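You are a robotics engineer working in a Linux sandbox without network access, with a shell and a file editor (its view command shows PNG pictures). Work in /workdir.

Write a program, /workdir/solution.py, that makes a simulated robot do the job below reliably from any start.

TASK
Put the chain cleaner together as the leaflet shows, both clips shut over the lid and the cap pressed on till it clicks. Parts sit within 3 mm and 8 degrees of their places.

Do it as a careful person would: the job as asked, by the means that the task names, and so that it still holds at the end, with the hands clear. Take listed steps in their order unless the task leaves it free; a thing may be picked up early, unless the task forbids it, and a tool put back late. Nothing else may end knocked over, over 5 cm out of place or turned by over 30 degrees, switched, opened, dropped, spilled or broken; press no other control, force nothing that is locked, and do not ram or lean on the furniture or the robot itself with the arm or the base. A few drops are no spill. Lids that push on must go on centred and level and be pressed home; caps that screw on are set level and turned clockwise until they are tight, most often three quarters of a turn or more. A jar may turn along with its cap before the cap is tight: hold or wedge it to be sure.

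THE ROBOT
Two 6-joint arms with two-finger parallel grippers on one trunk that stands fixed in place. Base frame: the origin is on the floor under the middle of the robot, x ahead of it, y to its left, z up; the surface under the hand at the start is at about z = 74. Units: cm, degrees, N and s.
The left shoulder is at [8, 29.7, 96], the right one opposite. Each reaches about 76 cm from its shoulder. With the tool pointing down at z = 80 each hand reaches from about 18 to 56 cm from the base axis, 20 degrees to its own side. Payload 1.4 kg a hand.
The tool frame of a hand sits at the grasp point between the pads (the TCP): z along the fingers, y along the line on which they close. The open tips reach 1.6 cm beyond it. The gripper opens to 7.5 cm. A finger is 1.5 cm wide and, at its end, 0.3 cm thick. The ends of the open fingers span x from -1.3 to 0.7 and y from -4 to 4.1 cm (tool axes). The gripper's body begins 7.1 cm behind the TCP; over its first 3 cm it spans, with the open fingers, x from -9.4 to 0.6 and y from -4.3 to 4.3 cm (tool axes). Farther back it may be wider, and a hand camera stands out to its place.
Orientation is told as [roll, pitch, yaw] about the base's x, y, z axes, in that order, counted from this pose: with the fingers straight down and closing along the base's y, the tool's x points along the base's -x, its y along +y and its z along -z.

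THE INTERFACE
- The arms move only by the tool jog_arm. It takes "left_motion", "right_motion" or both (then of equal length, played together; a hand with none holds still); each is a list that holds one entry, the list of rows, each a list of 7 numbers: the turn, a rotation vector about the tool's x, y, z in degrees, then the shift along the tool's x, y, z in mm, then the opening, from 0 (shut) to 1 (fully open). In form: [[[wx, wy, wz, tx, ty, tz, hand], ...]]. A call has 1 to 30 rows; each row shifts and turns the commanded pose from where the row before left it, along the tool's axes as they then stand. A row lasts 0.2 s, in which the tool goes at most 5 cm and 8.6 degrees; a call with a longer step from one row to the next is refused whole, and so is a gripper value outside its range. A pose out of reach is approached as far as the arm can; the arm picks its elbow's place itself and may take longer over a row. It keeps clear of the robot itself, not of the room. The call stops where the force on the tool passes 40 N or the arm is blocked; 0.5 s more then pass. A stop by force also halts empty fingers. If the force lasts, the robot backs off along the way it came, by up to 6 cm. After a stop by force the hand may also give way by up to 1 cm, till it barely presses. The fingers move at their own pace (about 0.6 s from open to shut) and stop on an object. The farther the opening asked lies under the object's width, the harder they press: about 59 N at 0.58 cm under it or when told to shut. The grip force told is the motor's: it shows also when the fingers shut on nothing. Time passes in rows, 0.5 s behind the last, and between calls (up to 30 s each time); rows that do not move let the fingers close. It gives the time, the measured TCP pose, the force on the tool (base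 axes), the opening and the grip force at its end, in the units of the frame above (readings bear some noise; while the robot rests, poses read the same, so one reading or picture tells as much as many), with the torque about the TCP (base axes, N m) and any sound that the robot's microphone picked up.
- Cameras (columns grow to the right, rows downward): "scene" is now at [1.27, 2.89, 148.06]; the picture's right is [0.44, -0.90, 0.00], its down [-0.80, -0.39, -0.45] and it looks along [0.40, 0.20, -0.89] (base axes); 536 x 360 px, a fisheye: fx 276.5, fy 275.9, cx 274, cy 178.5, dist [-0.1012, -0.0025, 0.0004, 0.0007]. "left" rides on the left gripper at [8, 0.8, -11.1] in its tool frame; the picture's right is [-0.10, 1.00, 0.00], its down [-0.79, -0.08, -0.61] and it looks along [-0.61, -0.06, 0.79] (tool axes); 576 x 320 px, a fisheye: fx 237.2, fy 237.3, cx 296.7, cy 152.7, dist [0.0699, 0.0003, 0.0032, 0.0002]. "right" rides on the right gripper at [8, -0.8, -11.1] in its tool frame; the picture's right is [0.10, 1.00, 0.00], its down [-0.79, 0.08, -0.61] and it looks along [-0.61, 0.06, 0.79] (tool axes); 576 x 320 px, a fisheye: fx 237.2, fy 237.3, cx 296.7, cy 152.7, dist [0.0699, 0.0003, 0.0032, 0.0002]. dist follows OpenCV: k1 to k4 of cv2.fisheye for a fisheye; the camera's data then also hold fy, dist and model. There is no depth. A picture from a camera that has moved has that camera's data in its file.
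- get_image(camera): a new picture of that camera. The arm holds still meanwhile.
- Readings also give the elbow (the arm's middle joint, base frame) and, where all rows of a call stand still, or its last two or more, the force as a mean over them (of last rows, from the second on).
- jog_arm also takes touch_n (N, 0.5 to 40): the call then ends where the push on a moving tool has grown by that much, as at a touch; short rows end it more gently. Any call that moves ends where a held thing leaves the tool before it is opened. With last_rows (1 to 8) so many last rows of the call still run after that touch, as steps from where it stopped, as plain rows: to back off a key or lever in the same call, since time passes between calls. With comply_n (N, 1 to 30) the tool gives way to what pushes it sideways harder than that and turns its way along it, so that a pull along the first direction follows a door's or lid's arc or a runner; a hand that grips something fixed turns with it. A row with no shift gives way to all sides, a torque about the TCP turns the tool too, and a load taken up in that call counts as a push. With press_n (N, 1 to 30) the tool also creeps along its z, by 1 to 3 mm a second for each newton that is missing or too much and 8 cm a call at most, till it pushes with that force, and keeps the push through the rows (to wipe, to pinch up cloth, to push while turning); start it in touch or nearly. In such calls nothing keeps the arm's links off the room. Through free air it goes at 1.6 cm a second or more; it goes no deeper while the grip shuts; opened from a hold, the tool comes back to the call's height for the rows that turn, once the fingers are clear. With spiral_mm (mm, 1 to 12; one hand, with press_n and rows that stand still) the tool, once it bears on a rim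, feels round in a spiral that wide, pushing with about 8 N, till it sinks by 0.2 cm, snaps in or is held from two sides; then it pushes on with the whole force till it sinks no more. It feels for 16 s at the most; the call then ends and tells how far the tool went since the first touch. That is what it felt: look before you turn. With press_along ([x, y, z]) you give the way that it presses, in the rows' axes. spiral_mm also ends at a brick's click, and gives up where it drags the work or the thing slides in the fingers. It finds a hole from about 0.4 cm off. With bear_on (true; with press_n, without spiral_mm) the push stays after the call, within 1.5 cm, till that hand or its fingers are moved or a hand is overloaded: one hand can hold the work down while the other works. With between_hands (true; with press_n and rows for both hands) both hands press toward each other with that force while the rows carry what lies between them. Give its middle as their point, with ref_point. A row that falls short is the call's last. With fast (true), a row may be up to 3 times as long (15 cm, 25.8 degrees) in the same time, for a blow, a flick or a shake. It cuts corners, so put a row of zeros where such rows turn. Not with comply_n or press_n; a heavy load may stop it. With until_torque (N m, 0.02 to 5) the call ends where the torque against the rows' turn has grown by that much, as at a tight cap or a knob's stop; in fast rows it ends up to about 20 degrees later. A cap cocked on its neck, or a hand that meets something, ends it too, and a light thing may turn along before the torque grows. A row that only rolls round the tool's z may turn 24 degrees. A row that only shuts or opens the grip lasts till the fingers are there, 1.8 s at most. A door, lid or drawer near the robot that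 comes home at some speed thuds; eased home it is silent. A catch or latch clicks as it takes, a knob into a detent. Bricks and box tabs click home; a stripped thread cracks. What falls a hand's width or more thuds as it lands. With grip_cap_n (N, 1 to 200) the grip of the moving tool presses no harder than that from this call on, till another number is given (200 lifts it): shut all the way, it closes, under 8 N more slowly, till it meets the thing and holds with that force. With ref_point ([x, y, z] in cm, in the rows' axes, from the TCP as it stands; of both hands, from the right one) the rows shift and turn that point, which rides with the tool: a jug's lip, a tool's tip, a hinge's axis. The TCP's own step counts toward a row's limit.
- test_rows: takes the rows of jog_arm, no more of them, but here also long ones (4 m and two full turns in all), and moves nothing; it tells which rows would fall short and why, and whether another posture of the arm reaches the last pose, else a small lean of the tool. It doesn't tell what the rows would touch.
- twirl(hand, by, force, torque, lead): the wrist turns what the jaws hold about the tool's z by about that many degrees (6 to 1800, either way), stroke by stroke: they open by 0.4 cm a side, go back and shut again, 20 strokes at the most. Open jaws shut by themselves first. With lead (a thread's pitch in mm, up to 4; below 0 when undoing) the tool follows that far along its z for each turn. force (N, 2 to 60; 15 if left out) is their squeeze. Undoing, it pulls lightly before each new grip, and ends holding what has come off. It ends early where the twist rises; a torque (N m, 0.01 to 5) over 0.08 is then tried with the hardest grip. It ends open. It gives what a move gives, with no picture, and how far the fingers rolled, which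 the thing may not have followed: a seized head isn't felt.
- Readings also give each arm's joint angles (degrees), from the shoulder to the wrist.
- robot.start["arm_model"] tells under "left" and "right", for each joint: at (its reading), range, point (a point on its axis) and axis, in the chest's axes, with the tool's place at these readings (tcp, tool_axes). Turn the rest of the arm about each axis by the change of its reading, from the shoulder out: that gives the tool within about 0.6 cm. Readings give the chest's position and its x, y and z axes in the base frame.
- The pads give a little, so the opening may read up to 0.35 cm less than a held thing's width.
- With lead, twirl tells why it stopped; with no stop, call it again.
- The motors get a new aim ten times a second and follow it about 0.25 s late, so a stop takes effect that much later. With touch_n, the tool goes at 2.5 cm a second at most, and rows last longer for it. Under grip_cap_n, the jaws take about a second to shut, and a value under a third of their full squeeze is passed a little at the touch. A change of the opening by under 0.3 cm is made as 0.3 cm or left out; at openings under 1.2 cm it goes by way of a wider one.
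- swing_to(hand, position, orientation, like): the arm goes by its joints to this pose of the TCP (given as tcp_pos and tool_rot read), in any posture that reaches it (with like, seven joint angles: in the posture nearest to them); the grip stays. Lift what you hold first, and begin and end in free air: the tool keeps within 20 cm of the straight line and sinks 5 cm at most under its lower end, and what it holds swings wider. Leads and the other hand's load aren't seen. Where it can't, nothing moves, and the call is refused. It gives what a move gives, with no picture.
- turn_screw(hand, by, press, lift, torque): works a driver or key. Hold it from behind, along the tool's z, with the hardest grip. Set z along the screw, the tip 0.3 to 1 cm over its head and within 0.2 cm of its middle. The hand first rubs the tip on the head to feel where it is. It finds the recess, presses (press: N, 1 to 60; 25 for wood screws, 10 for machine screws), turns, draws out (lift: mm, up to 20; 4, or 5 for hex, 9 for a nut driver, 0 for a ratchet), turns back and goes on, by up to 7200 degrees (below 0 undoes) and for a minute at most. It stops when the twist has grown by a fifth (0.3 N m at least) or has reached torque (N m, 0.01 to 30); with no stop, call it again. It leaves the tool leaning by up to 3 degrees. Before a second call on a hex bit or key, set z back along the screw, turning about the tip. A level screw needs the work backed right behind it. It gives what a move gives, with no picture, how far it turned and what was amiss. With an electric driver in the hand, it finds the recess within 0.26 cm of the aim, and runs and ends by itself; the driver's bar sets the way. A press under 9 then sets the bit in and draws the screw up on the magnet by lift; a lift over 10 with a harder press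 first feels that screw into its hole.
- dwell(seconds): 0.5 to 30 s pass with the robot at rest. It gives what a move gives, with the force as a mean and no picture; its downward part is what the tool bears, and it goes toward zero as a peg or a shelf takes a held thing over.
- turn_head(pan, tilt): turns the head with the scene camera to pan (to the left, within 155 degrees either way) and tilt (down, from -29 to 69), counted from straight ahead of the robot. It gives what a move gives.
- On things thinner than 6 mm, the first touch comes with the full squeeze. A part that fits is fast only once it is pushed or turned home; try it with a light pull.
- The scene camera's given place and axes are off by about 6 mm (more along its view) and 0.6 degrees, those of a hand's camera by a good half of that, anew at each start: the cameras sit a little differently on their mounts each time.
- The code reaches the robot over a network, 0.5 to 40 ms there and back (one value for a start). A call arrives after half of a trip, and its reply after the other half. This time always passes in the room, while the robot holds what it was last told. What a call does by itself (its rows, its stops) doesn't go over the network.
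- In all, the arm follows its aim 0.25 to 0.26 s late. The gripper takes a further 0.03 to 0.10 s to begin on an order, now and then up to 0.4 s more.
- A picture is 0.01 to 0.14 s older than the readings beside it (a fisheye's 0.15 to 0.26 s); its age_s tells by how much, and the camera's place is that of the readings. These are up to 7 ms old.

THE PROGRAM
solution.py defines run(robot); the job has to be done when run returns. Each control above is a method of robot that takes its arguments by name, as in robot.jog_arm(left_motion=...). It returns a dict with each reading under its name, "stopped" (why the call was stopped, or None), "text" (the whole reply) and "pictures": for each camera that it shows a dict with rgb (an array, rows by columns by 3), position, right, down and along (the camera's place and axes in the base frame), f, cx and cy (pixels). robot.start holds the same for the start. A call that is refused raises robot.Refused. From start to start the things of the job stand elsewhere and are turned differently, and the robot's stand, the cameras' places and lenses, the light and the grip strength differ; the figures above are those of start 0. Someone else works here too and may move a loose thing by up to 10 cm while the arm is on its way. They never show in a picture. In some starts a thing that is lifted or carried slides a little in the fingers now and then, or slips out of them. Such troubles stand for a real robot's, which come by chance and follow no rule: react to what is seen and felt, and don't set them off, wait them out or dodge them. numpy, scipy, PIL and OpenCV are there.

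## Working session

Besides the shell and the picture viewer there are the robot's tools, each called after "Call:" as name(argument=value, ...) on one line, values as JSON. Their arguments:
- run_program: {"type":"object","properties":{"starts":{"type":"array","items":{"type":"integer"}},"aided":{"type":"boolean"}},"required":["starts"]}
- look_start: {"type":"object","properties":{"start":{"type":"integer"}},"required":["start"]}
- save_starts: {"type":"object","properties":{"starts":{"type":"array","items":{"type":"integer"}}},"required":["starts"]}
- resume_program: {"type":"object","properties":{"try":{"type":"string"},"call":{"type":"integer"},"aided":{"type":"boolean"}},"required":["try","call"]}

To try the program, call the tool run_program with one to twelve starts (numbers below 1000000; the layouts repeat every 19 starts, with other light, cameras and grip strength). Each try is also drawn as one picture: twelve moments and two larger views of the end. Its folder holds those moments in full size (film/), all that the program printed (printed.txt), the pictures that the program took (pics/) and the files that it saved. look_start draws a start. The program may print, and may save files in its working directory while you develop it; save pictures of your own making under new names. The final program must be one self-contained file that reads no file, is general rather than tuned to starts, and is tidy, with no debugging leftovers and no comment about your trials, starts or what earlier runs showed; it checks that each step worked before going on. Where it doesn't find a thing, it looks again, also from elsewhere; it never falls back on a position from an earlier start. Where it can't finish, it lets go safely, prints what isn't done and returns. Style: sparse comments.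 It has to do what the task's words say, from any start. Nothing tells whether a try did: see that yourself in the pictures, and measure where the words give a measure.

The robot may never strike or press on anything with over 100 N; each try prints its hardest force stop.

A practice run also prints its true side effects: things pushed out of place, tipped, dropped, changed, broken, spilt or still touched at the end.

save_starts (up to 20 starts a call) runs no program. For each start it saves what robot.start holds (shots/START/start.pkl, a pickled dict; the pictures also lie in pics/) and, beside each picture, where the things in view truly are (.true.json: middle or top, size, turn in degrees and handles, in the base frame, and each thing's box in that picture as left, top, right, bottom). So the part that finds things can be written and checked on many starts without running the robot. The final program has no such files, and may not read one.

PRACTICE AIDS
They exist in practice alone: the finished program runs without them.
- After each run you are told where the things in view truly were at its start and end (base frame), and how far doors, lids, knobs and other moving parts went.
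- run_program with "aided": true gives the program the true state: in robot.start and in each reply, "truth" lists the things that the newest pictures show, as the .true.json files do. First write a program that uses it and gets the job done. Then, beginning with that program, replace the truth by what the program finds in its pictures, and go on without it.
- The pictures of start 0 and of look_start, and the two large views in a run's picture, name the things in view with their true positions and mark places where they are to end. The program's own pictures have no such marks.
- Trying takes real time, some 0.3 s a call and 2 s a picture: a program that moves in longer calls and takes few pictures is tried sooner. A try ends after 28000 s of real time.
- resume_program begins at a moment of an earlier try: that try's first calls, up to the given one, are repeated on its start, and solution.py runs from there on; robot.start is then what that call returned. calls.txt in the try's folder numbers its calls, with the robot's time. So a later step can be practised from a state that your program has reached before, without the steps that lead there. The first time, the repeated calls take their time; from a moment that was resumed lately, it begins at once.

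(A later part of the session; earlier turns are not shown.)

```bash
cd /workdir && cat dev.py exp.py fl.sh seg.sh rv.py; cat src/i_find.py
```

```text
import pickle as _pk, time as _time, traceback as _tb
LOG = []
_f = None
def say(*a):
    global _f
    if _f is None: _f = open('log.txt', 'w')
    np.set_printoptions(precision=1, suppress=True, linewidth=200)
    print(*a, file=_f); _f.flush()
def _snap(w):
    return dict(x=w.x.copy(), P=w.P.astype(np.float32), arms={h: (a.q.copy(), a.aim.copy(), a.width) for h, a in w.arms.items()},
                things={n: (t.parent, None if t.T is None else t.T.copy()) for n, t in w.things.items()}, clips=dict(w.clips), wood=dict(w.wood), mounts=dict(w.mounts))
class Spy:
    def __init__(s, r): s.r = r; s.start = r.start; s.Refused = r.Refused; s.n = 0; s.truth = r.start.get('truth'); s.rig = None
    def __getattr__(s, k):
        def call(**kw):
            rep = getattr(s.r, k)(**kw); s.n += 1
            if k == 'get_image':
                s.truth = rep.get('truth'); s.last = len(LOG)
                LOG.append(('pic', kw['camera'], rep['pictures'][kw['camera']], _snap(s.rig.world), s.truth, s.n))
            elif k != 'test_rows':
                extra = [l for l in rep['text'].split('\n') if not l.startswith(('left_', 'right_', 'time', 'chest', 'head')) and 'joints allow' not in l]
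                if rep['stopped'] or any(extra): say('   [%d] %s' % (s.n, k), rep['stopped'], ' | '.join(extra)[:300])
                LOG.append(('go', k, {a: b for a, b in rep.items() if a not in ('pictures', 'truth', 'text')}, {h: a.aim.copy() for h, a in s.rig.arms.items()}, s.n))
            return rep
        return call
_TR = {'cleaner tub': 'tub', 'round magnet': 'magnet', 'sponge': 'sponge', 'brush': 'brush', 'paddle': 'paddle', 'cleaner lid': 'lid', 'black handle': 'handle', 'filler': 'cap'}
VERBOSE = False
def true_things(lay):
    out = {}; b = 0
    for t in lay or []:
        for k, v in _TR.items():
            if k in t['name']:
                if v == 'brush': b += 1; v = f'brush {b}'
                out[v] = (np.array(t['centre']), t['yaw'], t.get('tilt', 0))
    return out
_MID = {'tub': (0, -1.1, 2.4), 'magnet': (0, 0, 1.1), 'sponge': (0, 0, 2.7), 'handle': (0, 0, 1.15), 'lid': (0, 0, 1.85), 'cap': (0, 0, .65)}
def report(job, hand, share):
    w = job.world; spy = job.rig.robot; tr = true_things(spy.truth); s = f'      [{spy.n}] {hand[0]}'; E = {}
    LOG[spy.last] = LOG[spy.last][:6] + (_snap(w),)
    for n, v in share.items():
        if n in HANDS or v is None: continue
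        s += f' {n} {v:.2f}'; kind = KINDS[n]; T = w.pose(n); c = apply(T, np.array(_MID.get(kind, (0, 0, 0.))))
        cand = [t for k, t in tr.items() if KINDS[k] == kind]
        if cand:
            t = min(cand, key=lambda t: np.linalg.norm(t[0] - c)); p = PERIOD.get(kind, 180); E[n] = (c - t[0], wrap(yaw_of(T) - t[1], p) if p else 0, t)
    keys = list(E)
    if len(keys) >= 2 and keys[1] == 'tub' and w.things[keys[0]].parent:
        R = w.pose('tub')[:3, :3].T; t, u = E[keys[0]][2], E['tub'][2]
        s += f' rel.err {10 * R @ (E[keys[0]][0] - E["tub"][0])} {E[keys[0]][1] - E["tub"][1]:.1f}'
        place = SEATS[keys[0]].place if keys[0] != 'cap' else SEATS['lid'].place @ SEATS['cap'].place
        s += f' true {10 * (turn(z=-u[1])[:3, :3] @ (t[0] - u[0]) + _MID["tub"] - apply(place, np.array(_MID.get(KINDS[keys[0]], (0, 0, 0.)))))} y{wrap(t[1] - u[1], 180):.0f} t{t[2]}' + (f' TUBTILT {u[2]}' if u[2] else '')
    elif keys: s += f' err {10 * E[keys[0]][0]} {E[keys[0]][1]:.1f}'
    say(s)
def save():
    chunk, k, n = [], 0, 0
    for e in LOG + [None]:
        if e is None or n == 45:
            _pk.dump(chunk, open(f'log{k:02d}.pkl', 'wb')); chunk, k, n = [], k + 1, 0
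        if e: chunk.append(e); n += e[0] == 'pic'

def begin(robot):
    spy = Spy(robot); job = Job(spy); spy.rig = job.rig
    return job
CHECK = {}
def _plain(o, skip): return {k: v for k, v in vars(o).items() if k not in skip}
def checkpoint(job, label=''):
    spy = job.rig.robot
    if not hasattr(spy, 'n'): return
    CHECK[spy.n] = _pk.dumps(dict(world=_plain(job.world, ('arms', 'things', 'slot', 'found', 'latest')), things={n: _plain(t, ('solids',)) for n, t in job.things.items()},
        arms={h: _plain(a, ()) | {'kin': vars(a.kin)} for h, a in job.rig.arms.items()}, finder=_plain(job.finder, ('world',)),
        job=_plain(job, ('rig', 'world', 'things', 'finder', 'planner', 'picture')), still=job.rig.still))
    say(f'  <checkpoint {spy.n} {label}>'); _pk.dump(CHECK, open('check.pkl', 'wb'))
def revive(robot, run, n):
    c = _pk.loads(_pk.load(open(f'/workdir/runs/{run}/check.pkl', 'rb'))[n])
    if 'arm_model' not in robot.start:
        class R: pass
        first = _pk.load(open('/workdir/shots/0/start.pkl', 'rb')); real = robot; robot = R(); robot.start = first; robot.Refused = getattr(real, 'Refused', None)
    else: real = robot
    spy = Spy(robot); job = Job(spy); spy.rig = job.rig; spy.r = real; spy.n = n
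    vars(job.world).update(c['world']); job.world.set_clips({}); vars(job.finder).update(c['finder']); vars(job).update(c['job']); job.rig.still = c['still']
    for k, v in c['things'].items():
        t = job.things[k]; vars(t).update(v)
        if t.parent in HANDS and t.width is None: t.width = c['arms'][t.parent]['width'] + .1

    for h, v in c['arms'].items():
        a = job.rig.arms[h]; vars(a.kin).update(v.pop('kin')); vars(a).update(v)
    return job
def run(robot):
    job=begin(robot); t0=_time.process_time(); w0=_time.time()
    try:
        left_over, reason = job.assemble()
        job.attempt(job.withdraw, tries=3)
        say('ALL DONE' if not left_over else f'NOT DONE {left_over} {reason}')
    except Exception: say(_tb.format_exc())
    say('cpu',round(_time.process_time()-t0),'wall',round(_time.time()-w0),'calls',job.rig.robot.n)
    save()
#!/bin/bash
# fl.sh RUN : failures and outcome of each start
for d in $(ls -d runs/$1_start* | sort -t t -k3 -n); do echo -n "${d##*start}: "; grep -v "stops so far" $d/log.txt | awk '/^STEP/ {step=$2 $3 $4} /FAILED/ {sub(/ *FAILED /,""); if ($0==last) c++; else {if (c) printf "(x%d) ", c+1; c=0; printf "; %s", $0; last=$0}} /^ALL DONE|^NOT DONE|Error|^cpu/ {if (c) printf "(x%d)", c+1; c=0; printf " | %s", substr($0,1,60)}' | sed 's/the //g'; echo; done
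#!/bin/bash
# seg.sh RUN START 'failure text' before after : log around the first such line
grep -v "stops so far\|identify\|checkpoint\|  view\|  route" runs/$1_start$2/log.txt | grep -m1 -B$4 -A$5 "$3" | cut -c1-${6:-150}
from off import *
import sys,re
exec(open('dev.py').read().replace("def say(*a):","def say_(*a):"))
say=core.say=lambda *a:None
core.checkpoint=lambda *a:None
def rv(run,st,pat,k=0):
    run=f'{run}_start{st}'
    class FR:
        start=pickle.load(open(f'shots/{int(st)%19}/start.pkl','rb')); Refused=Exception
        def test_rows(s,**k): return {'text':''}
    n=pat if isinstance(pat,int) else int(re.findall(pat+r"[^\n]*\n  <checkpoint (\d+) ",open(f'runs/{run}/log.txt').read())[k])
    return revive(FR(),run,n)


# ---------------------------------------------------------------- finding things

CELLS = np.moveaxis(np.mgrid[10:90.0, -50:70.0], 0, 2)
CELLS = np.dstack([CELLS, np.full(CELLS.shape[:2], TABLE)])


def in_reach(p):
    return (p[..., 0] > 17) & (p[..., 0] < 84) & (p[..., 1] > -38) & (p[..., 1] < 58)


class Finder:
    """Searches pictures for the things, and maps what else stands on the table."""

    def __init__(self, world):
        self.world = world
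        self.bare = np.zeros(CELLS.shape[:2], bool)
        self.seen, self.paper, self.paint = (self.bare.copy() for _ in range(3))
        self.eye = self.room = None

    def covered(self, eye, bodies):
        rays = (CELLS - eye).reshape(-1, 3)
        hidden = sum(np.isfinite(solid.hit(apply(inv(T), eye), rays @ T[:3, :3])) for _, solid, T, _ in bodies)
        return ndimage.binary_dilation(hidden.reshape(self.bare.shape) > 0, np.ones((3, 3)), 2)

    def map(self, picture):
        camera = self.world.camera(picture)[0]
        uv = picture.project(apply(inv(camera), CELLS))
        free = picture.shows(uv, 6) & (unit(CELLS - camera[:3, 3])[..., 2] < -0.5)
        free &= ~self.covered(camera[:3, 3], self.world.bodies())
        self.bare |= free & (sample(picture.likeness("table"), uv) > 0.5)
        self.paint |= free & (sample(picture.likeness("paint"), uv) > 0.5)
        if picture.camera == "scene":
            self.eye = camera[:3, 3]
            self.seen |= free
            self.paper |= free & (sample(picture.likeness("paper"), uv) > 0.5)
        self.build()

    def explain(self, name):
        self.seen &= ~self.covered(self.eye, [b for b in self.world.bodies() if b[0] == name])
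        self.build()

    def block(self, points):
        """Marks the table under some points as taken."""
        near = np.linalg.norm(CELLS[:, :, None, :2] - points[::3, :2], axis=3).min(2) < 1.5
        self.seen, self.bare = self.seen | near, self.bare & ~near
        self.build()

    def build(self):
        """Large white patches are upright sheets, painted ones may be stands; the other clutter counts as low."""
        clutter = ndimage.binary_opening(self.seen & ~self.bare, np.ones((2, 2)))
        sheets = ndimage.label(ndimage.binary_closing(self.paper & ~self.bare, iterations=3) & clutter)[0]
        large = np.bincount(sheets.ravel())[sheets] * (sheets > 0) > 130
        tall = ndimage.binary_dilation(ndimage.binary_fill_holes(large), iterations=3, mask=clutter)
        stands = ndimage.binary_dilation(ndimage.binary_opening(self.paint & clutter, np.ones((2, 2))), iterations=2)
        self.room = [ndimage.distance_transform_edt(~m) - ndimage.distance_transform_edt(m) if m.any() else np.full(m.shape, 99)
                     for m in (clutter, stands, tall)]

    def clearance(self, p):
        """Distance of points from the clutter."""
        at = (p[:, :2] - CELLS[0, 0, :2])[:, ::-1]
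        low, stands, tall = (sample(np.float32(room), at) for room in self.room)
        z = p[:, 2] - TABLE
        return np.min([np.maximum(low, z - 4.2), np.maximum(stands, z - 17), np.maximum(tall + 0.15 * z, z - 28)], 0)

    def blind_spots(self):
        """Places all over the table, beginning with those where most is unexplained."""
        table = ndimage.binary_closing(self.bare, iterations=5) & in_reach(CELLS)
        doubt, spots = ndimage.gaussian_filter(np.float32(table & ~self.bare), 3) + 1e-3 * table, []
        while doubt.max() > 5e-4 and len(spots) < 10:
            spots.append(CELLS[np.unravel_index(doubt.argmax(), doubt.shape)])
            doubt[np.linalg.norm(CELLS - spots[-1], axis=2) < 14] = 0
        return spots

    def seeds(self, picture, camera, thing, rest, others, count):
        """Places on the table where a patch of the thing's colour lies."""
        solid = thing.solids[0][0]
        centre = apply(rest, solid.centre)
        uv = np.moveaxis(np.mgrid[:picture.size[1], :picture.size[0]][::-1], 0, 2)[::2, ::2]
        spots = on_plane(camera, picture.ray(uv), TABLE + centre[2])
        usable = in_reach(spots) & picture.shows(uv)
        if not usable.any():
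            return []
        size = min(solid.radius, 0.4 * solid.radius + 0.6) * picture.focal[0] / (camera[2, 3] - TABLE) / 1.3
        like = np.max([picture.likeness(s.colour) for s, _ in self.world.assembly(thing.name) if s.radius >= solid.radius], 0)
        wood = picture.likeness("wood")
        response = cv2.GaussianBlur(like, (0, 0), 0.5 * size) * cv2.GaussianBlur(wood, (0, 0), 2 * size + 1)
        response = response[::2, ::2] * usable
        peaks = (response == ndimage.maximum_filter(response, 2 * int(0.6 * size + 1) + 1)) & (response > 0.05)
        spots = spots[peaks][np.argsort(-response[peaks])]
        for _, other, T, _ in others:
            spots = spots[~(other.hit(apply(inv(T), camera[:3, 3]), (spots - camera[:3, 3]) @ T[:3, :3]) < 1.1)]
        return spots[:count]

    def rate(self, picture, camera, thing, T, others, window):
        """Score of a pose on the table, and the pose slid to where it fits best."""
        mine = [(None, solid, T @ local, None) for solid, local in self.world.assembly(thing.name)]
        centre = apply(T, mine[0][1].centre)
        scale = picture.focal[0] / np.linalg.norm(centre - camera[:3, 3])
        score, offset, share = self.world.match(picture, camera, mine, others, window * scale, on_wood=True)
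        moved = on_plane(camera, picture.ray(picture.project(apply(inv(camera), centre)) + offset), centre[2])
        return score * min(1.0, 0.3 + share), shift(*(moved - centre)) @ T

    def settle(self, picture, camera, thing, T, others, period):
        """The best few turns and shifts of a pose on the table, with their scores."""
        def turned(T, angle, window):
            centre = apply(T, thing.solids[0][0].centre)
            return self.rate(picture, camera, thing, shift(*centre) @ turn(z=angle) @ shift(*-centre) @ T, others, window)

        tries = [turned(T, a, 0.4 + 0.5 * thing.solids[0][0].radius) for a in np.arange(0, max(min(period, 180), 1), 22.5)]
        scores = np.array([score for score, _ in tries])
        peaks = (scores >= np.maximum(np.roll(scores, 1), np.roll(scores, -1))) & (scores > max(0.2, 0.88 * scores.max()))
        out = []
        for i in np.flatnonzero(peaks)[:3]:
            for flip in (0, 180) if period == 360 else (0,):
                best = turned(tries[i][1], flip, 1.0)
                for angle in (10, 5, 2.5) if period else ():
                    best = max([best] + [turned(best[1], a, 0.5) for a in (-angle, angle)], key=lambda t: t[0])
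                out.append(best)
        return out

    def search(self, picture, name, count=4):
        """Poses on the table at which the picture may show the thing, best first."""
        thing, camera = self.world.things[name], self.world.camera(picture)[0]
        others = [b for b in self.world.bodies() if b[0] != name and self.world.root(b[0]) != name]
        solid, out = thing.solids[0][0], []
        for fallen, rest in enumerate(thing.rests):
            found, period = [], 180 if fallen else PERIOD.get(thing.kind, 180)
            for spot in self.seeds(picture, camera, thing, rest, others, count):
                if all(np.linalg.norm(spot - apply(T, solid.centre)) > 0.8 * solid.radius for _, T in found):
                    found += self.settle(picture, camera, thing, shift(*spot[:2], TABLE) @ rest, others, period)
            out += found
        return sorted(out, key=lambda t: -t[0])

    def identify(self, picture, name):
        """Takes the thing into the world if a hand's picture shows it beyond doubt."""
        world, thing = self.world, self.world.things[name]
        before, fits = (world.x.copy(), world.P.copy(), thing.parent, thing.T), []
        for score, T in self.search(picture, name)[:4 * len(thing.rests)]:
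            if score > 0.42 and np.linalg.norm(T[:3, 3] - picture.given[:3, 3]) < 46:
                world.put(name, None, T, np.zeros(6))
                world.loosen(name, spread(2, 2, 0.01, 0.1, 0.1, 6), pose(T[:3, :3].T))
                x, P, share = world.fit(picture, [name], slide=False)
                others = [b for b in world.bodies(x) if b[0] != name and world.root(b[0]) != name]
                quality = (share[name] or 0) + self.rate(picture, world.camera(picture, x)[0], thing, world.frame(name, x)[0], others, 0)[0]
                say("      identify", name, T[:2, 3], round(yaw_of(T)), round(score, 2), round(quality, 2), "" if T[2, 2] > 0.9 else T[2, :3])  #D
                fits.append((quality, T, x, P))
        world.x, world.P, thing.parent, thing.T = before
        if not fits:
            return False
        quality, T, x, P = max(fits, key=lambda fit: fit[0])
        rivals = [fit[0] for fit in fits if PERIOD.get(thing.kind) == 360 and fit[1][:3, 0] @ T[:3, 0] < 0]
        if quality < max([1.15 if name == "paddle" and T[2, 2] > 0.9 else 1.35] + [rival + 0.08 for rival in rivals]):
            return False
        thing.parent, thing.T = None, T
        world.accept(x, P)
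        self.explain(name)
        return True
```

```bash
cd /workdir && sed -n 1,215p src/g_world.py
```

```text
# ---------------------------------------------------------------- what is where

KINDS = {"tub": "tub", "magnet": "magnet", "sponge": "sponge", "brush 1": "brush", "paddle": "paddle",
         "brush 2": "brush", "handle": "handle", "lid": "lid", "cap": "cap"}
REST = {"brush": 1.65, "paddle": 1.65}
FALLEN = {"sponge": [shift(z=0.94) @ turn(y=90) @ shift(z=-2.69), shift(z=1.76) @ turn(x=90) @ shift(z=-2.69)],
          "brush": [shift(z=1.77) @ turn(x=46), shift(z=1.77) @ turn(x=-46)]}
FALLEN["paddle"] = FALLEN["brush"]
PERIOD = {"tub": 360, "handle": 360, "magnet": 0, "cap": 0}
PLAY = np.array([0.12, 0.1, 0.1, 0.2, 0.15, 0.15])


def spread(x, y, z, roll, pitch, yaw):
    return np.r_[x, y, z, np.radians([roll, pitch, yaw])]


def clip_pose(side, angle):
    return shift(HINGE[0], side * HINGE[1], HINGE[2]) @ turn(z=90 - 90 * side) @ turn(x=-angle)


class Thing:
    def __init__(self, name, kind):
        self.name, self.kind, self.parent, self.T, self.last = name, kind, None, None, None
        self.pads = self.width = None
        self.rests = [shift(z=REST.get(kind, 0.0))]
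        self.shape(MODELS[kind])

    def shape(self, solids):
        self.solids = [(solid, np.eye(4)) for solid in solids]

    def on_table(self, x, y, yaw):
        return shift(x, y, TABLE) @ turn(z=yaw) @ self.rests[0]

    def cloud(self):
        return np.concatenate([apply(local, solid.cloud) for solid, local in self.solids])


class World:
    """Kalman filter over the errors of arms and cameras and the poses of the things."""

    def __init__(self, arms):
        self.arms, self.things = arms, {name: Thing(name, kind) for name, kind in KINDS.items()}
        self.mounts, self.wood, self.latest, self.clips, self.calibrated = {}, {}, {}, {}, set()
        lens = np.array([0.004, 0.002, 0.6, 0.6])
        blocks = {("mount", "scene"): spread(0.6, 0.6, 0.9, 0.6, 0.6, 0.6), ("lens", "scene"): lens}
        for hand in HANDS:
            blocks["arm", hand] = np.r_[[2.0] * 6, 0.1, 0.15, 0.5, 0.08, 0.03, 0.03, 0.06, 0.06, 0.05]
            blocks["play", hand], blocks["lens", hand] = PLAY, lens
            blocks["base", hand] = spread(0.3, 0.3, 0.3, 0.4, 0.6, 0.2)
            blocks["mount", hand] = spread(0.35, 0.35, 0.5, 0.4, 0.4, 0.4)
        blocks.update({name: np.zeros(6) for name in self.things})
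        ends = np.cumsum([len(b) for b in blocks.values()])
        self.slot = {key: slice(end - len(b), end) for (key, b), end in zip(blocks.items(), ends)}
        self.P = np.diag(np.concatenate(list(blocks.values())) ** 2)
        self.x = np.zeros(len(self.P))
        for hand in HANDS:
            self.x[self.slot["arm", hand]][9:] = (-0.35, -0.05, -0.03, -0.15, -0.17, -0.1)
        self.set_clips({1: 80, -1: 80})

    def set_clips(self, angles):
        self.clips.update(angles)
        self.things["tub"].solids[1:] = [(MODELS["clip"][0], clip_pose(s, a)) for s, a in self.clips.items()]

    def factors(self, hand, q, lag):
        return np.c_[np.eye(6), np.diag(self.arms[hand].kin.gravity(q))[:, 1:4], np.diag(lag.clip(-2.5, 2.5))]

    def joint_error(self, hand, q, lag, x=None):
        x = self.x if x is None else x
        return self.factors(hand, q, lag) @ x[self.slot["arm", hand]] + x[self.slot["play", hand]]

    def base(self, hand, x=None):
        foot = shift(*self.arms[hand].kin.foot, 92)
        return foot @ twist((self.x if x is None else x)[self.slot["base", hand]]) @ inv(foot), foot

    def frame(self, name, x=None):
        """Pose of a hand or a thing, and how the state moves it."""
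        x = self.x if x is None else x
        if name is None:
            return np.eye(4), np.zeros((6, len(x)))
        if name in self.things:
            thing = self.things[name]
            if thing.T is None:
                raise Moved(f"the {name} is not where it was")
            T, J = self.frame(thing.parent, x)
            T = T @ thing.T @ twist(x[self.slot[name]])
            J[:, self.slot[name]] = adjoint(T)
            return T, J
        arm = self.arms[name]
        A = self.factors(name, arm.q, arm.aim - arm.q)
        q = arm.q + A @ x[self.slot["arm", name]] + x[self.slot["play", name]]
        base, foot = self.base(name, x)
        J = np.zeros((6, len(x)))
        J[:, self.slot["play", name]] = arm.kin.jacobian(q, np.zeros(3))
        J[:, self.slot["arm", name]] = J[:, self.slot["play", name]] @ A
        J[:, self.slot["base", name]] = adjoint(foot)
        return base @ arm.kin.forward(q), J

    def pose(self, name):
        return self.frame(name)[0]

    def known(self, name):
        return name not in self.things or self.things[name].T is not None and self.known(self.things[name].parent)

    def root(self, name):
        """The hand or the loose thing that a thing rides with."""
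        while name in self.things and self.things[name].parent is not None:
            name = self.things[name].parent
        return name

    def assembly(self, name):
        """The solids of a thing and of all that is fitted to it, with their poses in its frame."""
        fitted = [(child, thing) for child, thing in self.things.items() if thing.parent == name]
        return self.things[name].solids + [(solid, thing.T @ T) for child, thing in fitted for solid, T in self.assembly(child)]

    def camera(self, picture, x=None):
        x = self.x if x is None else x
        name = picture.camera
        T, J = self.frame(None if name == "scene" else name, x)
        T = T @ (picture.given if name == "scene" else self.mounts[name]) @ twist(x[self.slot["mount", name]])
        J[:, self.slot["mount", name]] = adjoint(T)
        picture.lens = x[self.slot["lens", name]]
        return T, J

    def picture(self, camera, data):
        picture = Picture(data, self.wood.get(camera))
        picture.camera, self.latest[camera] = camera, picture
        if picture.wood is not None:
            self.wood.setdefault(camera, picture.wood)
        if camera in HANDS and camera not in self.mounts:
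            self.mounts[camera] = inv(self.arms[camera].kin.forward(self.arms[camera].q)) @ picture.given
        if camera in HANDS and camera not in self.calibrated and self.arms[camera].width > 3:
            self.calibrate(picture)
        return picture

    def fade(self, key, keep, sigma):
        s = self.slot[key]
        self.x[s] *= keep
        self.P[s] *= keep[:, None]
        self.P[:, s] *= keep
        self.P[s, s] += np.diag(sigma ** 2)

    def arm_moved(self, hand, travel, steered):
        keep = np.exp(-0.07 * np.minimum(steered, 1) - travel / 15)
        self.fade(("play", hand), keep, PLAY * np.sqrt(1 - keep ** 2))

    def loosen(self, name, sigma, axes=np.eye(4)):
        A = adjoint(axes) * sigma
        self.P[self.slot[name], self.slot[name]] += A @ A.T

    def put(self, name, parent, T, sigma):
        self.things[name].parent, self.things[name].T = parent, T
        self.fade(name, np.zeros(6), sigma)

    def hand_over(self, name, parent, symmetry=np.eye(4)):
        """Lets a thing ride with another parent, from where it is now."""
        (T, J), (B, JB) = self.frame(name), self.frame(parent)
        T = T @ symmetry
        F = np.eye(len(self.x))
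        F[self.slot[name]] = adjoint(inv(T)) @ (J - JB)
        self.P = F @ self.P @ F.T
        self.things[name].parent, self.things[name].T = parent, inv(B) @ T

    def bodies(self, x=None):
        """Every solid whose place is known: owner, solid, pose and Jacobian."""
        out = []
        for name, thing in self.things.items():
            if self.known(name):
                T, J = self.frame(name, x)
                out += [(name, solid, T @ local, J) for solid, local in thing.solids]
        for hand, arm in self.arms.items():
            T, J = self.frame(hand, x)
            out += [(hand, MODELS[part][0], T @ shift(y=side * arm.width / 2), J)
                    for part, side in (("finger+", 1), ("finger-", -1), ("palm", 0))]
        return out

    @staticmethod
    def visible(picture, camera, bodies, k, creases=True):
        """Edge points of body k in view: place, outward direction, whether against another colour."""
        _, solid, T, _ = bodies[k]
        eye = camera[:3, 3]
        p, out, outline = solid.edges(apply(inv(T), eye), creases and solid.colour in ("blue", "grey"))
        spacing = 0.17 * picture.focal[0] / np.linalg.norm(apply(T, solid.centre) - eye)
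        keep = picture.shows(picture.project(apply(inv(camera) @ T, p)))
        keep &= np.arange(len(p)) % max(1, int(2 / spacing)) == 0
        p, out, outline = p[keep], out[keep], outline[keep]
        gap = 0.17 * 2 / spacing
        rays = np.concatenate([apply(T, p + d * out) - eye for d in (0, gap, -gap)])
        hidden, same = np.zeros(len(p), bool), np.zeros(len(p), bool)
        for j, (_, other, B, _) in enumerate(bodies):
            t = other.hit(apply(inv(B), eye), rays @ B[:3, :3]).reshape(3, -1)
            hidden |= (t[0] < 1) | (t[1] < 0.98) | ((t[2] < 0.98) & (j != k))
            if other.colour == solid.colour or other.colour in SHINY and solid.colour in SHINY:
                same |= np.isfinite(t[1])
        hidden |= same & (solid.colour not in ("blue", "grey", "yellow") or not creases)
        return p[~hidden], out[~hidden], (outline & ~same)[~hidden]

    @staticmethod
    def image_of(picture, T, p, out):
        uv = picture.project(apply(T, p))
        return uv, unit(picture.project(apply(T, p + 0.01 * out)) - uv)

    @staticmethod
    def match(picture, camera, mine, others, window, on_wood=False):
        """Slides the silhouette of some bodies over the colours. Gives score, shift and share in view."""
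        corners = np.concatenate([picture.project(apply(inv(camera) @ T, solid.corners)) for _, solid, T, _ in mine])
        low, high = corners.min(0), corners.max(0)
        if (high < 0).any() or (low > picture.size).any() or (high - low).max() > 600:
            return 0.0, np.zeros(2), 0.0
        step = max(0.7, np.sqrt(np.prod(high - low + 1) / 1100))
        n = int(np.ceil(window / step))
        wide = np.dstack(np.meshgrid(*[np.arange(a - (n + 4) * step, b + (n + 5) * step, step) for a, b in zip(low, high)]))
        grid = wide[n:len(wide) - n, n:wide.shape[1] - n]
        rays = picture.ray(grid.reshape(-1, 2)) @ camera[:3, :3].T
```

```bash
cd /workdir && grep -v "stops so far\|identify\|checkpoint\|  view\|  route" runs/039_start42/log.txt | awk '/STEP fit \(.magnet/ {p=1} p' | head -70 | cut -c1-170
```

```text
STEP fit ('magnet',) 0
  move magnet left 0.0 [36.5 48.5] 120
      [35] l magnet 0.67 tub 0.82 sponge 0.95 paddle 0.70 err [-5.6 -3.6  0. ] 0.0
      [37] l magnet 0.45 tub 0.82 sponge 0.95 paddle 0.75 err [-5.8 -4.   0. ] 0.0
      [39] l magnet 0.72 tub 0.80 sponge 0.95 paddle 0.86 err [-6.  -4.1  0. ] 0.0
    took magnet width 1.46 39.2
      [41] l magnet 0.67 err [-5.8 -4.5  0.2] 0.0
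      [43] l magnet 0.81 err [-5.1 -3.7 -0.3] 0.0
      [45] l magnet 0.85 err [-5.1 -2.8  0.7] 0.0
    set down 0.09 0.7
      [50] l magnet 0.67 brush 1 0.82 err [-5.7 -2.   0. ] 0.0
  move sponge left 0.1 [34.   3.5] -30
      [53] l sponge 0.93 err [-5.7 -4.4 -0. ] 0.3
      [55] l sponge 0.92 err [-5.7 -4.5 -0. ] 0.3
      [57] l sponge 0.75 err [-5.7 -4.3 -0. ] 0.3
    took sponge width 2.44 8.7
      [59] l sponge 0.91 err [-6.  -4.2 -0.5] 0.1
      [61] l sponge 0.80 err [-6.8 -4.5 -0.7] 0.1
      [63] l sponge 0.94 err [-7.  -3.9 -0.8] 0.2
    set down 0.1 0.2
      [69] l sponge 0.95 err [-7.7 -4.4  0. ] -0.5
  move tub left 0.8 [35.6 19.2] -20
      [72] l tub 0.74 err [-4.1 -3.9  0. ] 0.1
      [74] l tub 0.83 err [-4.3 -3.7  0. ] 0.2
      [76] l tub 0.85 err [-4.4 -3.9  0. ] 0.1
    took tub width 4.37 23.1
      [79] l tub 0.93 err [-5.  -3.8  0.1] -0.6
      [81] l tub 0.92 err [-4.3 -3.1  0.4] -0.5
      [83] l tub 0.92 err [-6.2 -2.5  0.6] -0.2
    set down 0.04 0.2
      [88] l tub 0.79 err [-6.9 -3.6 -0. ] -0.2
      [90] l magnet 0.62 brush 1 0.78 err [-5.6 -1.9  0. ] 0.0
      [92] l magnet 0.61 brush 1 0.74 err [-5.8 -1.7  0. ] 0.0
      [94] l magnet 0.60 brush 1 0.72 err [-5.5 -1.7  0. ] 0.0
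    took magnet width 1.46 40.3
      [96] l magnet 0.59 err [-5.3 -1.8  0. ] 0.0
      [98] l magnet 0.79 err [-5.4 -2.1 -0.4] 0.0
      [101] l magnet 0.69 tub 0.82 rel.err [ 0.7 -0.9 -0.6] 0.1 true [-1.  -9.7 56.5] y8 t1
      [105] l magnet 0.57 tub 0.82 rel.err [ 0.7 -0.8 -0.4] 0.1 true [-1.  -9.7 56.5] y8 t1
      MOVED magnet 0.41 
      [106] r magnet 0.69 tub 0.74 rel.err [  0.4 -10.9  -4. ] 0.5 true [-1.  -9.7 56.5] y8 t1
      [108] l magnet 0.14 tub 0.77 rel.err [ -0.4 -10.6  -6. ] 0.4 true [ 2.2  2.1 35.5] y8 t8
      [109] r magnet 0.42 tub 0.81 rel.err [ -0.4 -11.   -6. ] 0.4 true [ 2.2  2.1 35.5] y8 t8
      MOVED tub 0.23 
      [111] l magnet 0.10 tub 0.80 rel.err [-0.5 -9.6 -5.6] 0.6 true [-1.4  0.4 19.5] y6 t8
      [112] r magnet 0.51 tub 0.76 rel.err [-0.6 -9.9 -5.7] 0.8 true [-1.4  0.4 19.5] y5 t8
      MOVED tub 0.24 
      [116] l magnet 0.14 tub 0.82 rel.err [ -1.6 -10.6  -6.5] 0.4 true [ 0.5  1.5 19.5] y1 t11
      [117] r magnet 0.41 tub 0.67 rel.err [ -1.6 -10.9  -6.7] 0.5 true [ 0.5  1.5 19.5] y1 t11
    HOP magnet 0 1 [0. 0. 0.] [ 0.6 -1.2 -8.3] -4.9
      [120] l magnet 0.22 tub 0.86 rel.err [ -2.9 -10.7  -6. ] 0.5 true [ 0.6  0.  11.5] y-4 t11
      [121] r magnet 0.56 tub 0.63 rel.err [ -2.9 -10.8  -5.8] 0.5 true [ 0.6  0.  11.5] y-4 t11
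    IN? -4.6
    DOWN 0 0.59 2.83 [1.4, -0.7, -0.8]
      [123] l magnet 0.11 tub 0.81 rel.err [ -0.8 -10.5  -5.7] 0.3 true [ 1.6  0.2 10.5] y8 t8
      [124] r magnet 0.19 tub 0.73 rel.err [ -0.8 -10.6  -5.7] 0.3 true [ 1.6  0.2 10.5] y8 t8
    DOWN 1 0.51 2.69 [1.8, -4.7, 2.4]
      [126] l magnet 0.11 tub 0.79 rel.err [ -0.6 -11.1  -5.7] 0.3 true [ 1.4  1.2 10.5] y8 t8
      [127] r magnet 0.38 tub 0.77 rel.err [ -0.6 -11.1  -6. ] 0.3 true [ 1.4  1.2 10.5] y8 t8
    DOWN 2 0.48 2.68 [0.2, -3.8, 3.5]
      [129] l magnet 0.10 tub 0.81 rel.err [ -0.6 -10.6  -6. ] 0.4 true [ 1.4  1.2 10.5] y7 t8
      MOVED magnet 0.47 
      [130] r magnet 0.61 tub 0.73 rel.err [ -0.6 -11.2 -11.3] 0.3 true [ 1.4  1.2 10.5] y7 t8
    DOWN 3 -0.06 2.68 [0.6, -4.0, 4.4]
      [133] l magnet 0.60 tub 0.78 rel.err [-0.2  4.9 -6.8] 0.3 true [ 0.5 -5.1  6.5] y3 t55
      MOVED magnet 0.19 
      [134] r magnet 0.81 tub 0.71 rel.err [-2.4  4.  -5.2] 0.2 true [ 0.5 -5.1  6.5] y3 t55
    SEATED magnet [-1.4  0.   1.6] 5.1 2.1
STEP fit ('sponge',) 0
      [138] l sponge 0.96 tub 0.80 err [-7.8 -4.1  0. ] -0.5
```

```bash
cd /workdir && sed -n 215,334p src/g_world.py
```

```text
        rays = picture.ray(grid.reshape(-1, 2)) @ camera[:3, :3].T
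        depth = np.array([solid.hit(apply(inv(T), camera[:3, 3]), rays @ T[:3, :3]) for _, solid, T, _ in mine + others])
        depth = depth.reshape(-1, *grid.shape[:2])
        whole, shown = np.isfinite(depth[:len(mine)]).any(0), picture.shows(grid)
        inside = [whole & shown & (depth.argmin(0) == k) for k in range(len(mine))]
        ring = ndimage.binary_dilation(whole, iterations=4) & ~ndimage.binary_dilation(whole) & shown
        for (_, solid, _, _), d in zip(others, depth[len(mine):]):
            if on_wood or solid.colour in (None, mine[0][1].colour):
                ring &= np.isinf(d)
        if np.sum(inside) < 8:
            return 0.0, np.zeros(2), 0.0

        def total(colour, mask):
            return cv2.matchTemplate(sample(picture.likeness(colour), wide), np.float32(mask), cv2.TM_CCORR)

        fill = sum(total(b[1].colour, mask) for b, mask in zip(mine, inside)) / np.sum(inside)
        around = total("wood" if on_wood else mine[0][1].colour, ring) / max(ring.sum(), 1)
        score = fill * (around if on_wood else 1 - around)
        d = np.mgrid[-n:n + 1, -n:n + 1]
        best = np.unravel_index((score * np.exp(-0.04 * (d * d).sum(0) / (n * n + 1))).argmax(), score.shape)
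        return float(score[best]), (np.array(best[::-1]) - n) * step, np.sum(inside) / whole.sum()

    def bare_share(self, picture, name):
        """How much of a thing the picture shows."""
        bodies = self.bodies()
        return self.match(picture, self.camera(picture)[0], [b for b in bodies if b[0] == name], [b for b in bodies if b[0] != name], 0)[2]

    def rows(self, picture, view, body, p, normal):
        """Image of edge points, and how the state moves them along their normals."""
        (camera, JC), (_, _, T, J) = view, body
        spot = apply(T, p)
        local = apply(inv(camera), spot)
        uv = picture.project(local)
        pull = np.stack([((picture.project(local + 1e-3 * e) - uv) * normal).sum(1) for e in np.eye(3)], 1) * 1e3
        pull = pull @ camera[:3, :3].T
        rows = np.c_[pull, np.cross(spot, pull)] @ (J - JC)
        for i, e in enumerate(np.eye(4), self.slot["lens", picture.camera].start):
            rows[:, i] = ((picture.project(local, picture.lens + 1e-3 * e) - uv) * normal).sum(1) * 1e3
        return uv, rows

    def calibrate(self, picture):
        """Finds how a hand's camera sits on its mount, from the fingers in its picture."""
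        hand, fits = picture.camera, []
        for depth in (-0.9, -0.45, 0, 0.45, 0.9, 1.35):
            start = self.x.copy()
            start[self.slot["mount", hand]][2] += depth
            start = self.fit(picture, [hand], start=start)[0]
            fits.append(self.fit(picture, [hand], False, start))
        x, P, share = max(fits, key=lambda fit: fit[2][hand] or 0)
        say("    calibrate", hand, np.round([f[2][hand] * 100 for f in fits]), 10 * x[self.slot["mount", hand]][:3])  #D
        if (share[hand] or 0) > 0.62:
            self.accept(x, P)
            self.calibrated.add(hand)

    def fit(self, picture, names, slide=True, start=None):
        """Fits the named things to a picture. Gives the new state, and each one's share of edges found
        (None where it is out of view)."""
        x, seen, offsets = self.x if start is None else start, {}, {}
        view, bodies = self.camera(picture, x), self.bodies(x)
        groups = {name: [k for k, b in enumerate(bodies) if b[0] == name and b[1].colour] for name in names}
        for name, which in groups.items():
            centre = np.tile(bodies[which[0]][1].centre, (2, 1))
            rows = self.rows(picture, view, bodies[which[0]], centre, np.eye(2))[1]
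            doubt = np.sqrt(np.diag(rows @ self.P @ rows.T).max())
            offsets[name] = np.zeros(2)
            if slide and doubt > 1.5:
                others = [b for b in bodies if b[0] != name]
                score, offset, _ = self.match(picture, view[0], [bodies[k] for k in which], others, min(3 * doubt + 2, 45))
                offsets[name] = offset * (score > 0.3)
        for n, reach in enumerate((5, 4, 3, 2, 1.5, 1.5)):
            view, bodies, found = self.camera(picture, x), self.bodies(x), {}
            for name, which in groups.items():
                parts = []
                for k in which:
                    if n in (0, 1, 3):
                        seen[k] = self.visible(picture, view[0], bodies, k, creases=n > 2)
                    p, out, outline = seen[k]
                    if len(p):
                        normal = self.image_of(picture, inv(view[0]) @ bodies[k][2], p, out)[1]
                        uv, rows = self.rows(picture, view, bodies[k], p, normal)
                        lead = offsets[name] * (n == 0)
                        miss, weight = picture.find_edges(uv + lead, normal, reach, bodies[k][1].colour, outline)
                        parts.append((rows, miss + normal @ lead, weight, outline, normal, uv))
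                if parts:
                    found[name] = [np.concatenate(column) for column in zip(*parts)]
            new, P = self.solve(x, found, reach, trust=n == 0)
            x, step = new, new - x
        share = dict.fromkeys(names)
        for name, (rows, miss, weight, outline, *_) in found.items():
            good = (weight > 0.2) & (np.abs(miss - rows @ step) < 1)
            if outline.sum() > 9:
                share[name] = good[outline].sum() / (outline.sum() + 3)
        self.found = found  #D
        return x, P, share

    def solve(self, x, found, reach, trust):
        step = np.zeros(len(x))
        for n in range(3):
            H, g = np.zeros_like(self.P), np.zeros(len(x))
            for rows, miss, weight, outline, normal, _ in found.values():
                if n or not trust:
                    weight = weight / (1 + ((miss - rows @ step) / (0.3 * reach)) ** 2) ** (1 + (n > 0))
                weight = weight * np.where(outline, 1, 0.5)
                weight = weight / (0.3 * reach) ** 2 / (1 + weight.sum() / 80)
                # Blur swells or shifts a whole outline; that must not pass for distance.
                bias = np.c_[0.25 * outline, 0.1 * normal]
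                B, R = bias * weight[:, None], rows * weight[:, None]
                R -= B @ np.linalg.solve(np.eye(3) + bias.T @ B, B.T @ rows)
                H += R.T @ rows
                g += R.T @ miss
            P = np.linalg.solve(np.eye(len(x)) + self.P @ H, self.P)
            step = self.x - x + P @ (g + H @ (x - self.x))
        return x + step, (P + P.T) / 2

    def accept(self, x, P):
        self.x, self.P = x.copy(), P
        for name, thing in self.things.items():
            if thing.T is not None:
                thing.T = thing.T @ twist(self.x[self.slot[name]])
            self.x[self.slot[name]] = 0
```

```bash
cd /workdir && ./fl.sh 039; ./seg.sh 039 45 'FAILED' 14 30 160
```

```text
39: ; sponge is out of reach | ALL DONE | cpu 221 wall 1572 calls 724
40: ; tub is not where it was | ALL DONE | cpu 220 wall 1541 calls 690
41:  | ALL DONE | cpu 177 wall 1348 calls 539
42:  | ALL DONE | cpu 202 wall 1469 calls 588
43: ; left arm stopped: stopped in row 3 (left hand): force on tool passed its limit at 40 N (readings are from after stop); commanded pose is now measured one | ALL DONE | cpu 186 wall 1410 calls 572
44: ; magnet has moved | ALL DONE | cpu 179 wall 1354 calls 547
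45: ; left arm stopped: stopped in row 1 (left hand): held thing left tool; commanded pose is now measured one; other arm is in way(x11) | cpu 146 wall 879 calls 380
46: ; left arm stopped: stopped in row 8 (left hand): held thing left tool; commanded pose is now measured one | ALL DONE | cpu 191 wall 1448 calls 605
47:  | ALL DONE | cpu 228 wall 1590 calls 689
48: ; magnet jams | ALL DONE | cpu 219 wall 1743 calls 812
49: ; paddle is not where it was | ALL DONE | cpu 197 wall 1447 calls 629
50: ; lid has moved | ALL DONE | cpu 183 wall 1431 calls 596
    HOP sponge 0 0 [0. 0. 0.] [-0.9 -0.8  0.3] -9.1
      [258] l sponge 0.95 tub 0.79 rel.err [ 0.5 -2.1 -1.1] -0.7 true [-0.9  0.4 24.5] y1 t1
      [259] r sponge 0.85 tub 0.86 rel.err [ 0.5 -2.1 -1.1] -0.7 true [-0.9  0.4 24.5] y1 t1
    IN? -9.1
    DOWN 0 2.34 2.07 [5.4, -4.2, -0.5]
      [261] l sponge 0.95 tub 0.73 rel.err [-0.5 -1.2 -0.8] -0.3 true [-0.3 -0.3 10.5] y0 t1
      [262] r sponge 0.74 tub 0.84 rel.err [-0.3 -1.2 -1. ] -0.3 true [-0.3 -0.3 10.5] y0 t1
    DOWN 1 0.95 0.69 [-6.8, 5.8, -1.0]
      MOVED sponge 0.79 
      [264] l sponge 0.94 tub 0.70 rel.err [ 1.9 -1.5 -2.8] -0.3 true [-0.3 -0.3  1.5] y0 t0
      [265] r tub 0.83 err [ 2.9 -9.8 -0. ] -1.0
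    DOWN 2 -0.15 -0.25 [-7.8, 6.2, -1.6]
    WEDGED 3.2
   [267] jog_arm stopped in row 1 (left hand): the held thing left the tool; the commanded pose is now the measured one stopped in row 1 (left hand): the held t
  FAILED the left arm stopped: stopped in row 1 (left hand): the held thing left the tool; the commanded pose is now the measured one
  FAILED the other arm is in the way
  FAILED the other arm is in the way
  FAILED the other arm is in the way
  FAILED the other arm is in the way
  FAILED the other arm is in the way
  FAILED the other arm is in the way
  FAILED the other arm is in the way
  FAILED the other arm is in the way
STEP withdraw () 0
  FAILED the other arm is in the way
  FAILED the other arm is in the way
  FAILED the other arm is in the way
Traceback (most recent call last):
  File "solution.py", line 2290, in run
    job.attempt(job.withdraw, tries=3)
    ~~~~~~~~~~~^^^^^^^^^^^^^^^^^^^^^^^
  File "solution.py", line 2169, in attempt
    self.recover(keep)
    ~~~~~~~~~~~~^^^^^^
  File "solution.py", line 2158, in recover
    if name and (self.misplaced() or (hand, name) != ("left", keep)):
                 ~~~~~~~~~~~~~~^^
  File "solution.py", line 1831, in misplaced
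    self.need("tub")
    ~~~~~~~~~^^^^^^^
  File "solution.py", line 1812, in need
    self.search(*lost)
    ~~~~~~~~~~~^^^^^^^
  File "solution.py", line 1790, in search
    visit([(name, self.things[name].last) for name in wanted if self.things[name].last is not None])
```

```bash
cd /workdir && cp -r src src_039 && export OMP_NUM_THREADS=1 OPENBLAS_NUM_THREADS=1 && cat show.py | head -40 && python3 show.py 039 42 magnet 6 106 133 134
```

```text
from off import *
# show.py run start names scale calls...
run,n,names,sc=sys.argv[1],int(sys.argv[2]),sys.argv[3].split(','),float(sys.argv[4]); want=list(map(int,sys.argv[5:])); w=mkworld(n); ims=[]
names=[x.replace('_',' ') for x in names]; raw='raw' in names
for e in load(run,n):
    if e[0]=='pic' and e[5] in want:
        restore(w,e[6] if len(e)>6 else e[3],True); pic=w.picture(e[1],e[2]); cam=w.camera(pic)[0]; B=w.bodies()
        im=cv2.resize((255*(e[2]['rgb'][...,::-1]/255.)**0.7).astype(np.uint8),None,fx=sc,fy=sc,interpolation=cv2.INTER_CUBIC)
        for k,b in enumerate(B):
            if b[0] in names and b[1].colour and not raw:
                p,o,ol=w.visible(pic,cam,B,k)
                for u,l in zip((pic.project(apply(inv(cam)@b[2],p))+.5)*sc-.5,ol): cv2.circle(im,(int(round(u[0])),int(round(u[1]))),1 if sc>3 else 0,(0,255,0) if l else (0,200,255),-1)
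        pad=int(([x[1:] for x in names if x[0]=='+']+[22])[0])
        if w.known(names[0]):
            U=pic.project(apply(inv(cam)@w.pose(names[0]),w.things[names[0]].cloud() if names[0] in w.things else box(-1,1,-2,2,0,1.6)))
            a=(np.maximum(U.min(0)-pad,0)*sc).astype(int); b=((U.max(0)+pad)*sc).astype(int); im=im[a[1]:b[1],a[0]:b[0]]
        if im.size==0: continue
        if e[1]!='scene': im=cv2.rotate(im,cv2.ROTATE_180)
        im=np.ascontiguousarray(im); cv2.putText(im,str(e[5]),(2,12),0,.45,(0,0,255),1); ims.append(im)
H=max(i.shape[0] for i in ims); rows=[[]]
for i in ims:
    if sum(j.shape[1] for j in rows[-1])+i.shape[1]>1400 and rows[-1]: rows.append([])
    rows[-1].append(i)
rows=[np.hstack([np.pad(i,((0,max(j.shape[0] for j in r)-i.shape[0]+2),(0,2),(0,0))) for i in r]) for r in rows]; W=max(r.shape[1] for r in rows)
cv2.imwrite('tmp/s.png',np.vstack([np.pad(r,((0,0),(0,W-r.shape[1]),(0,0))) for r in rows]))
```

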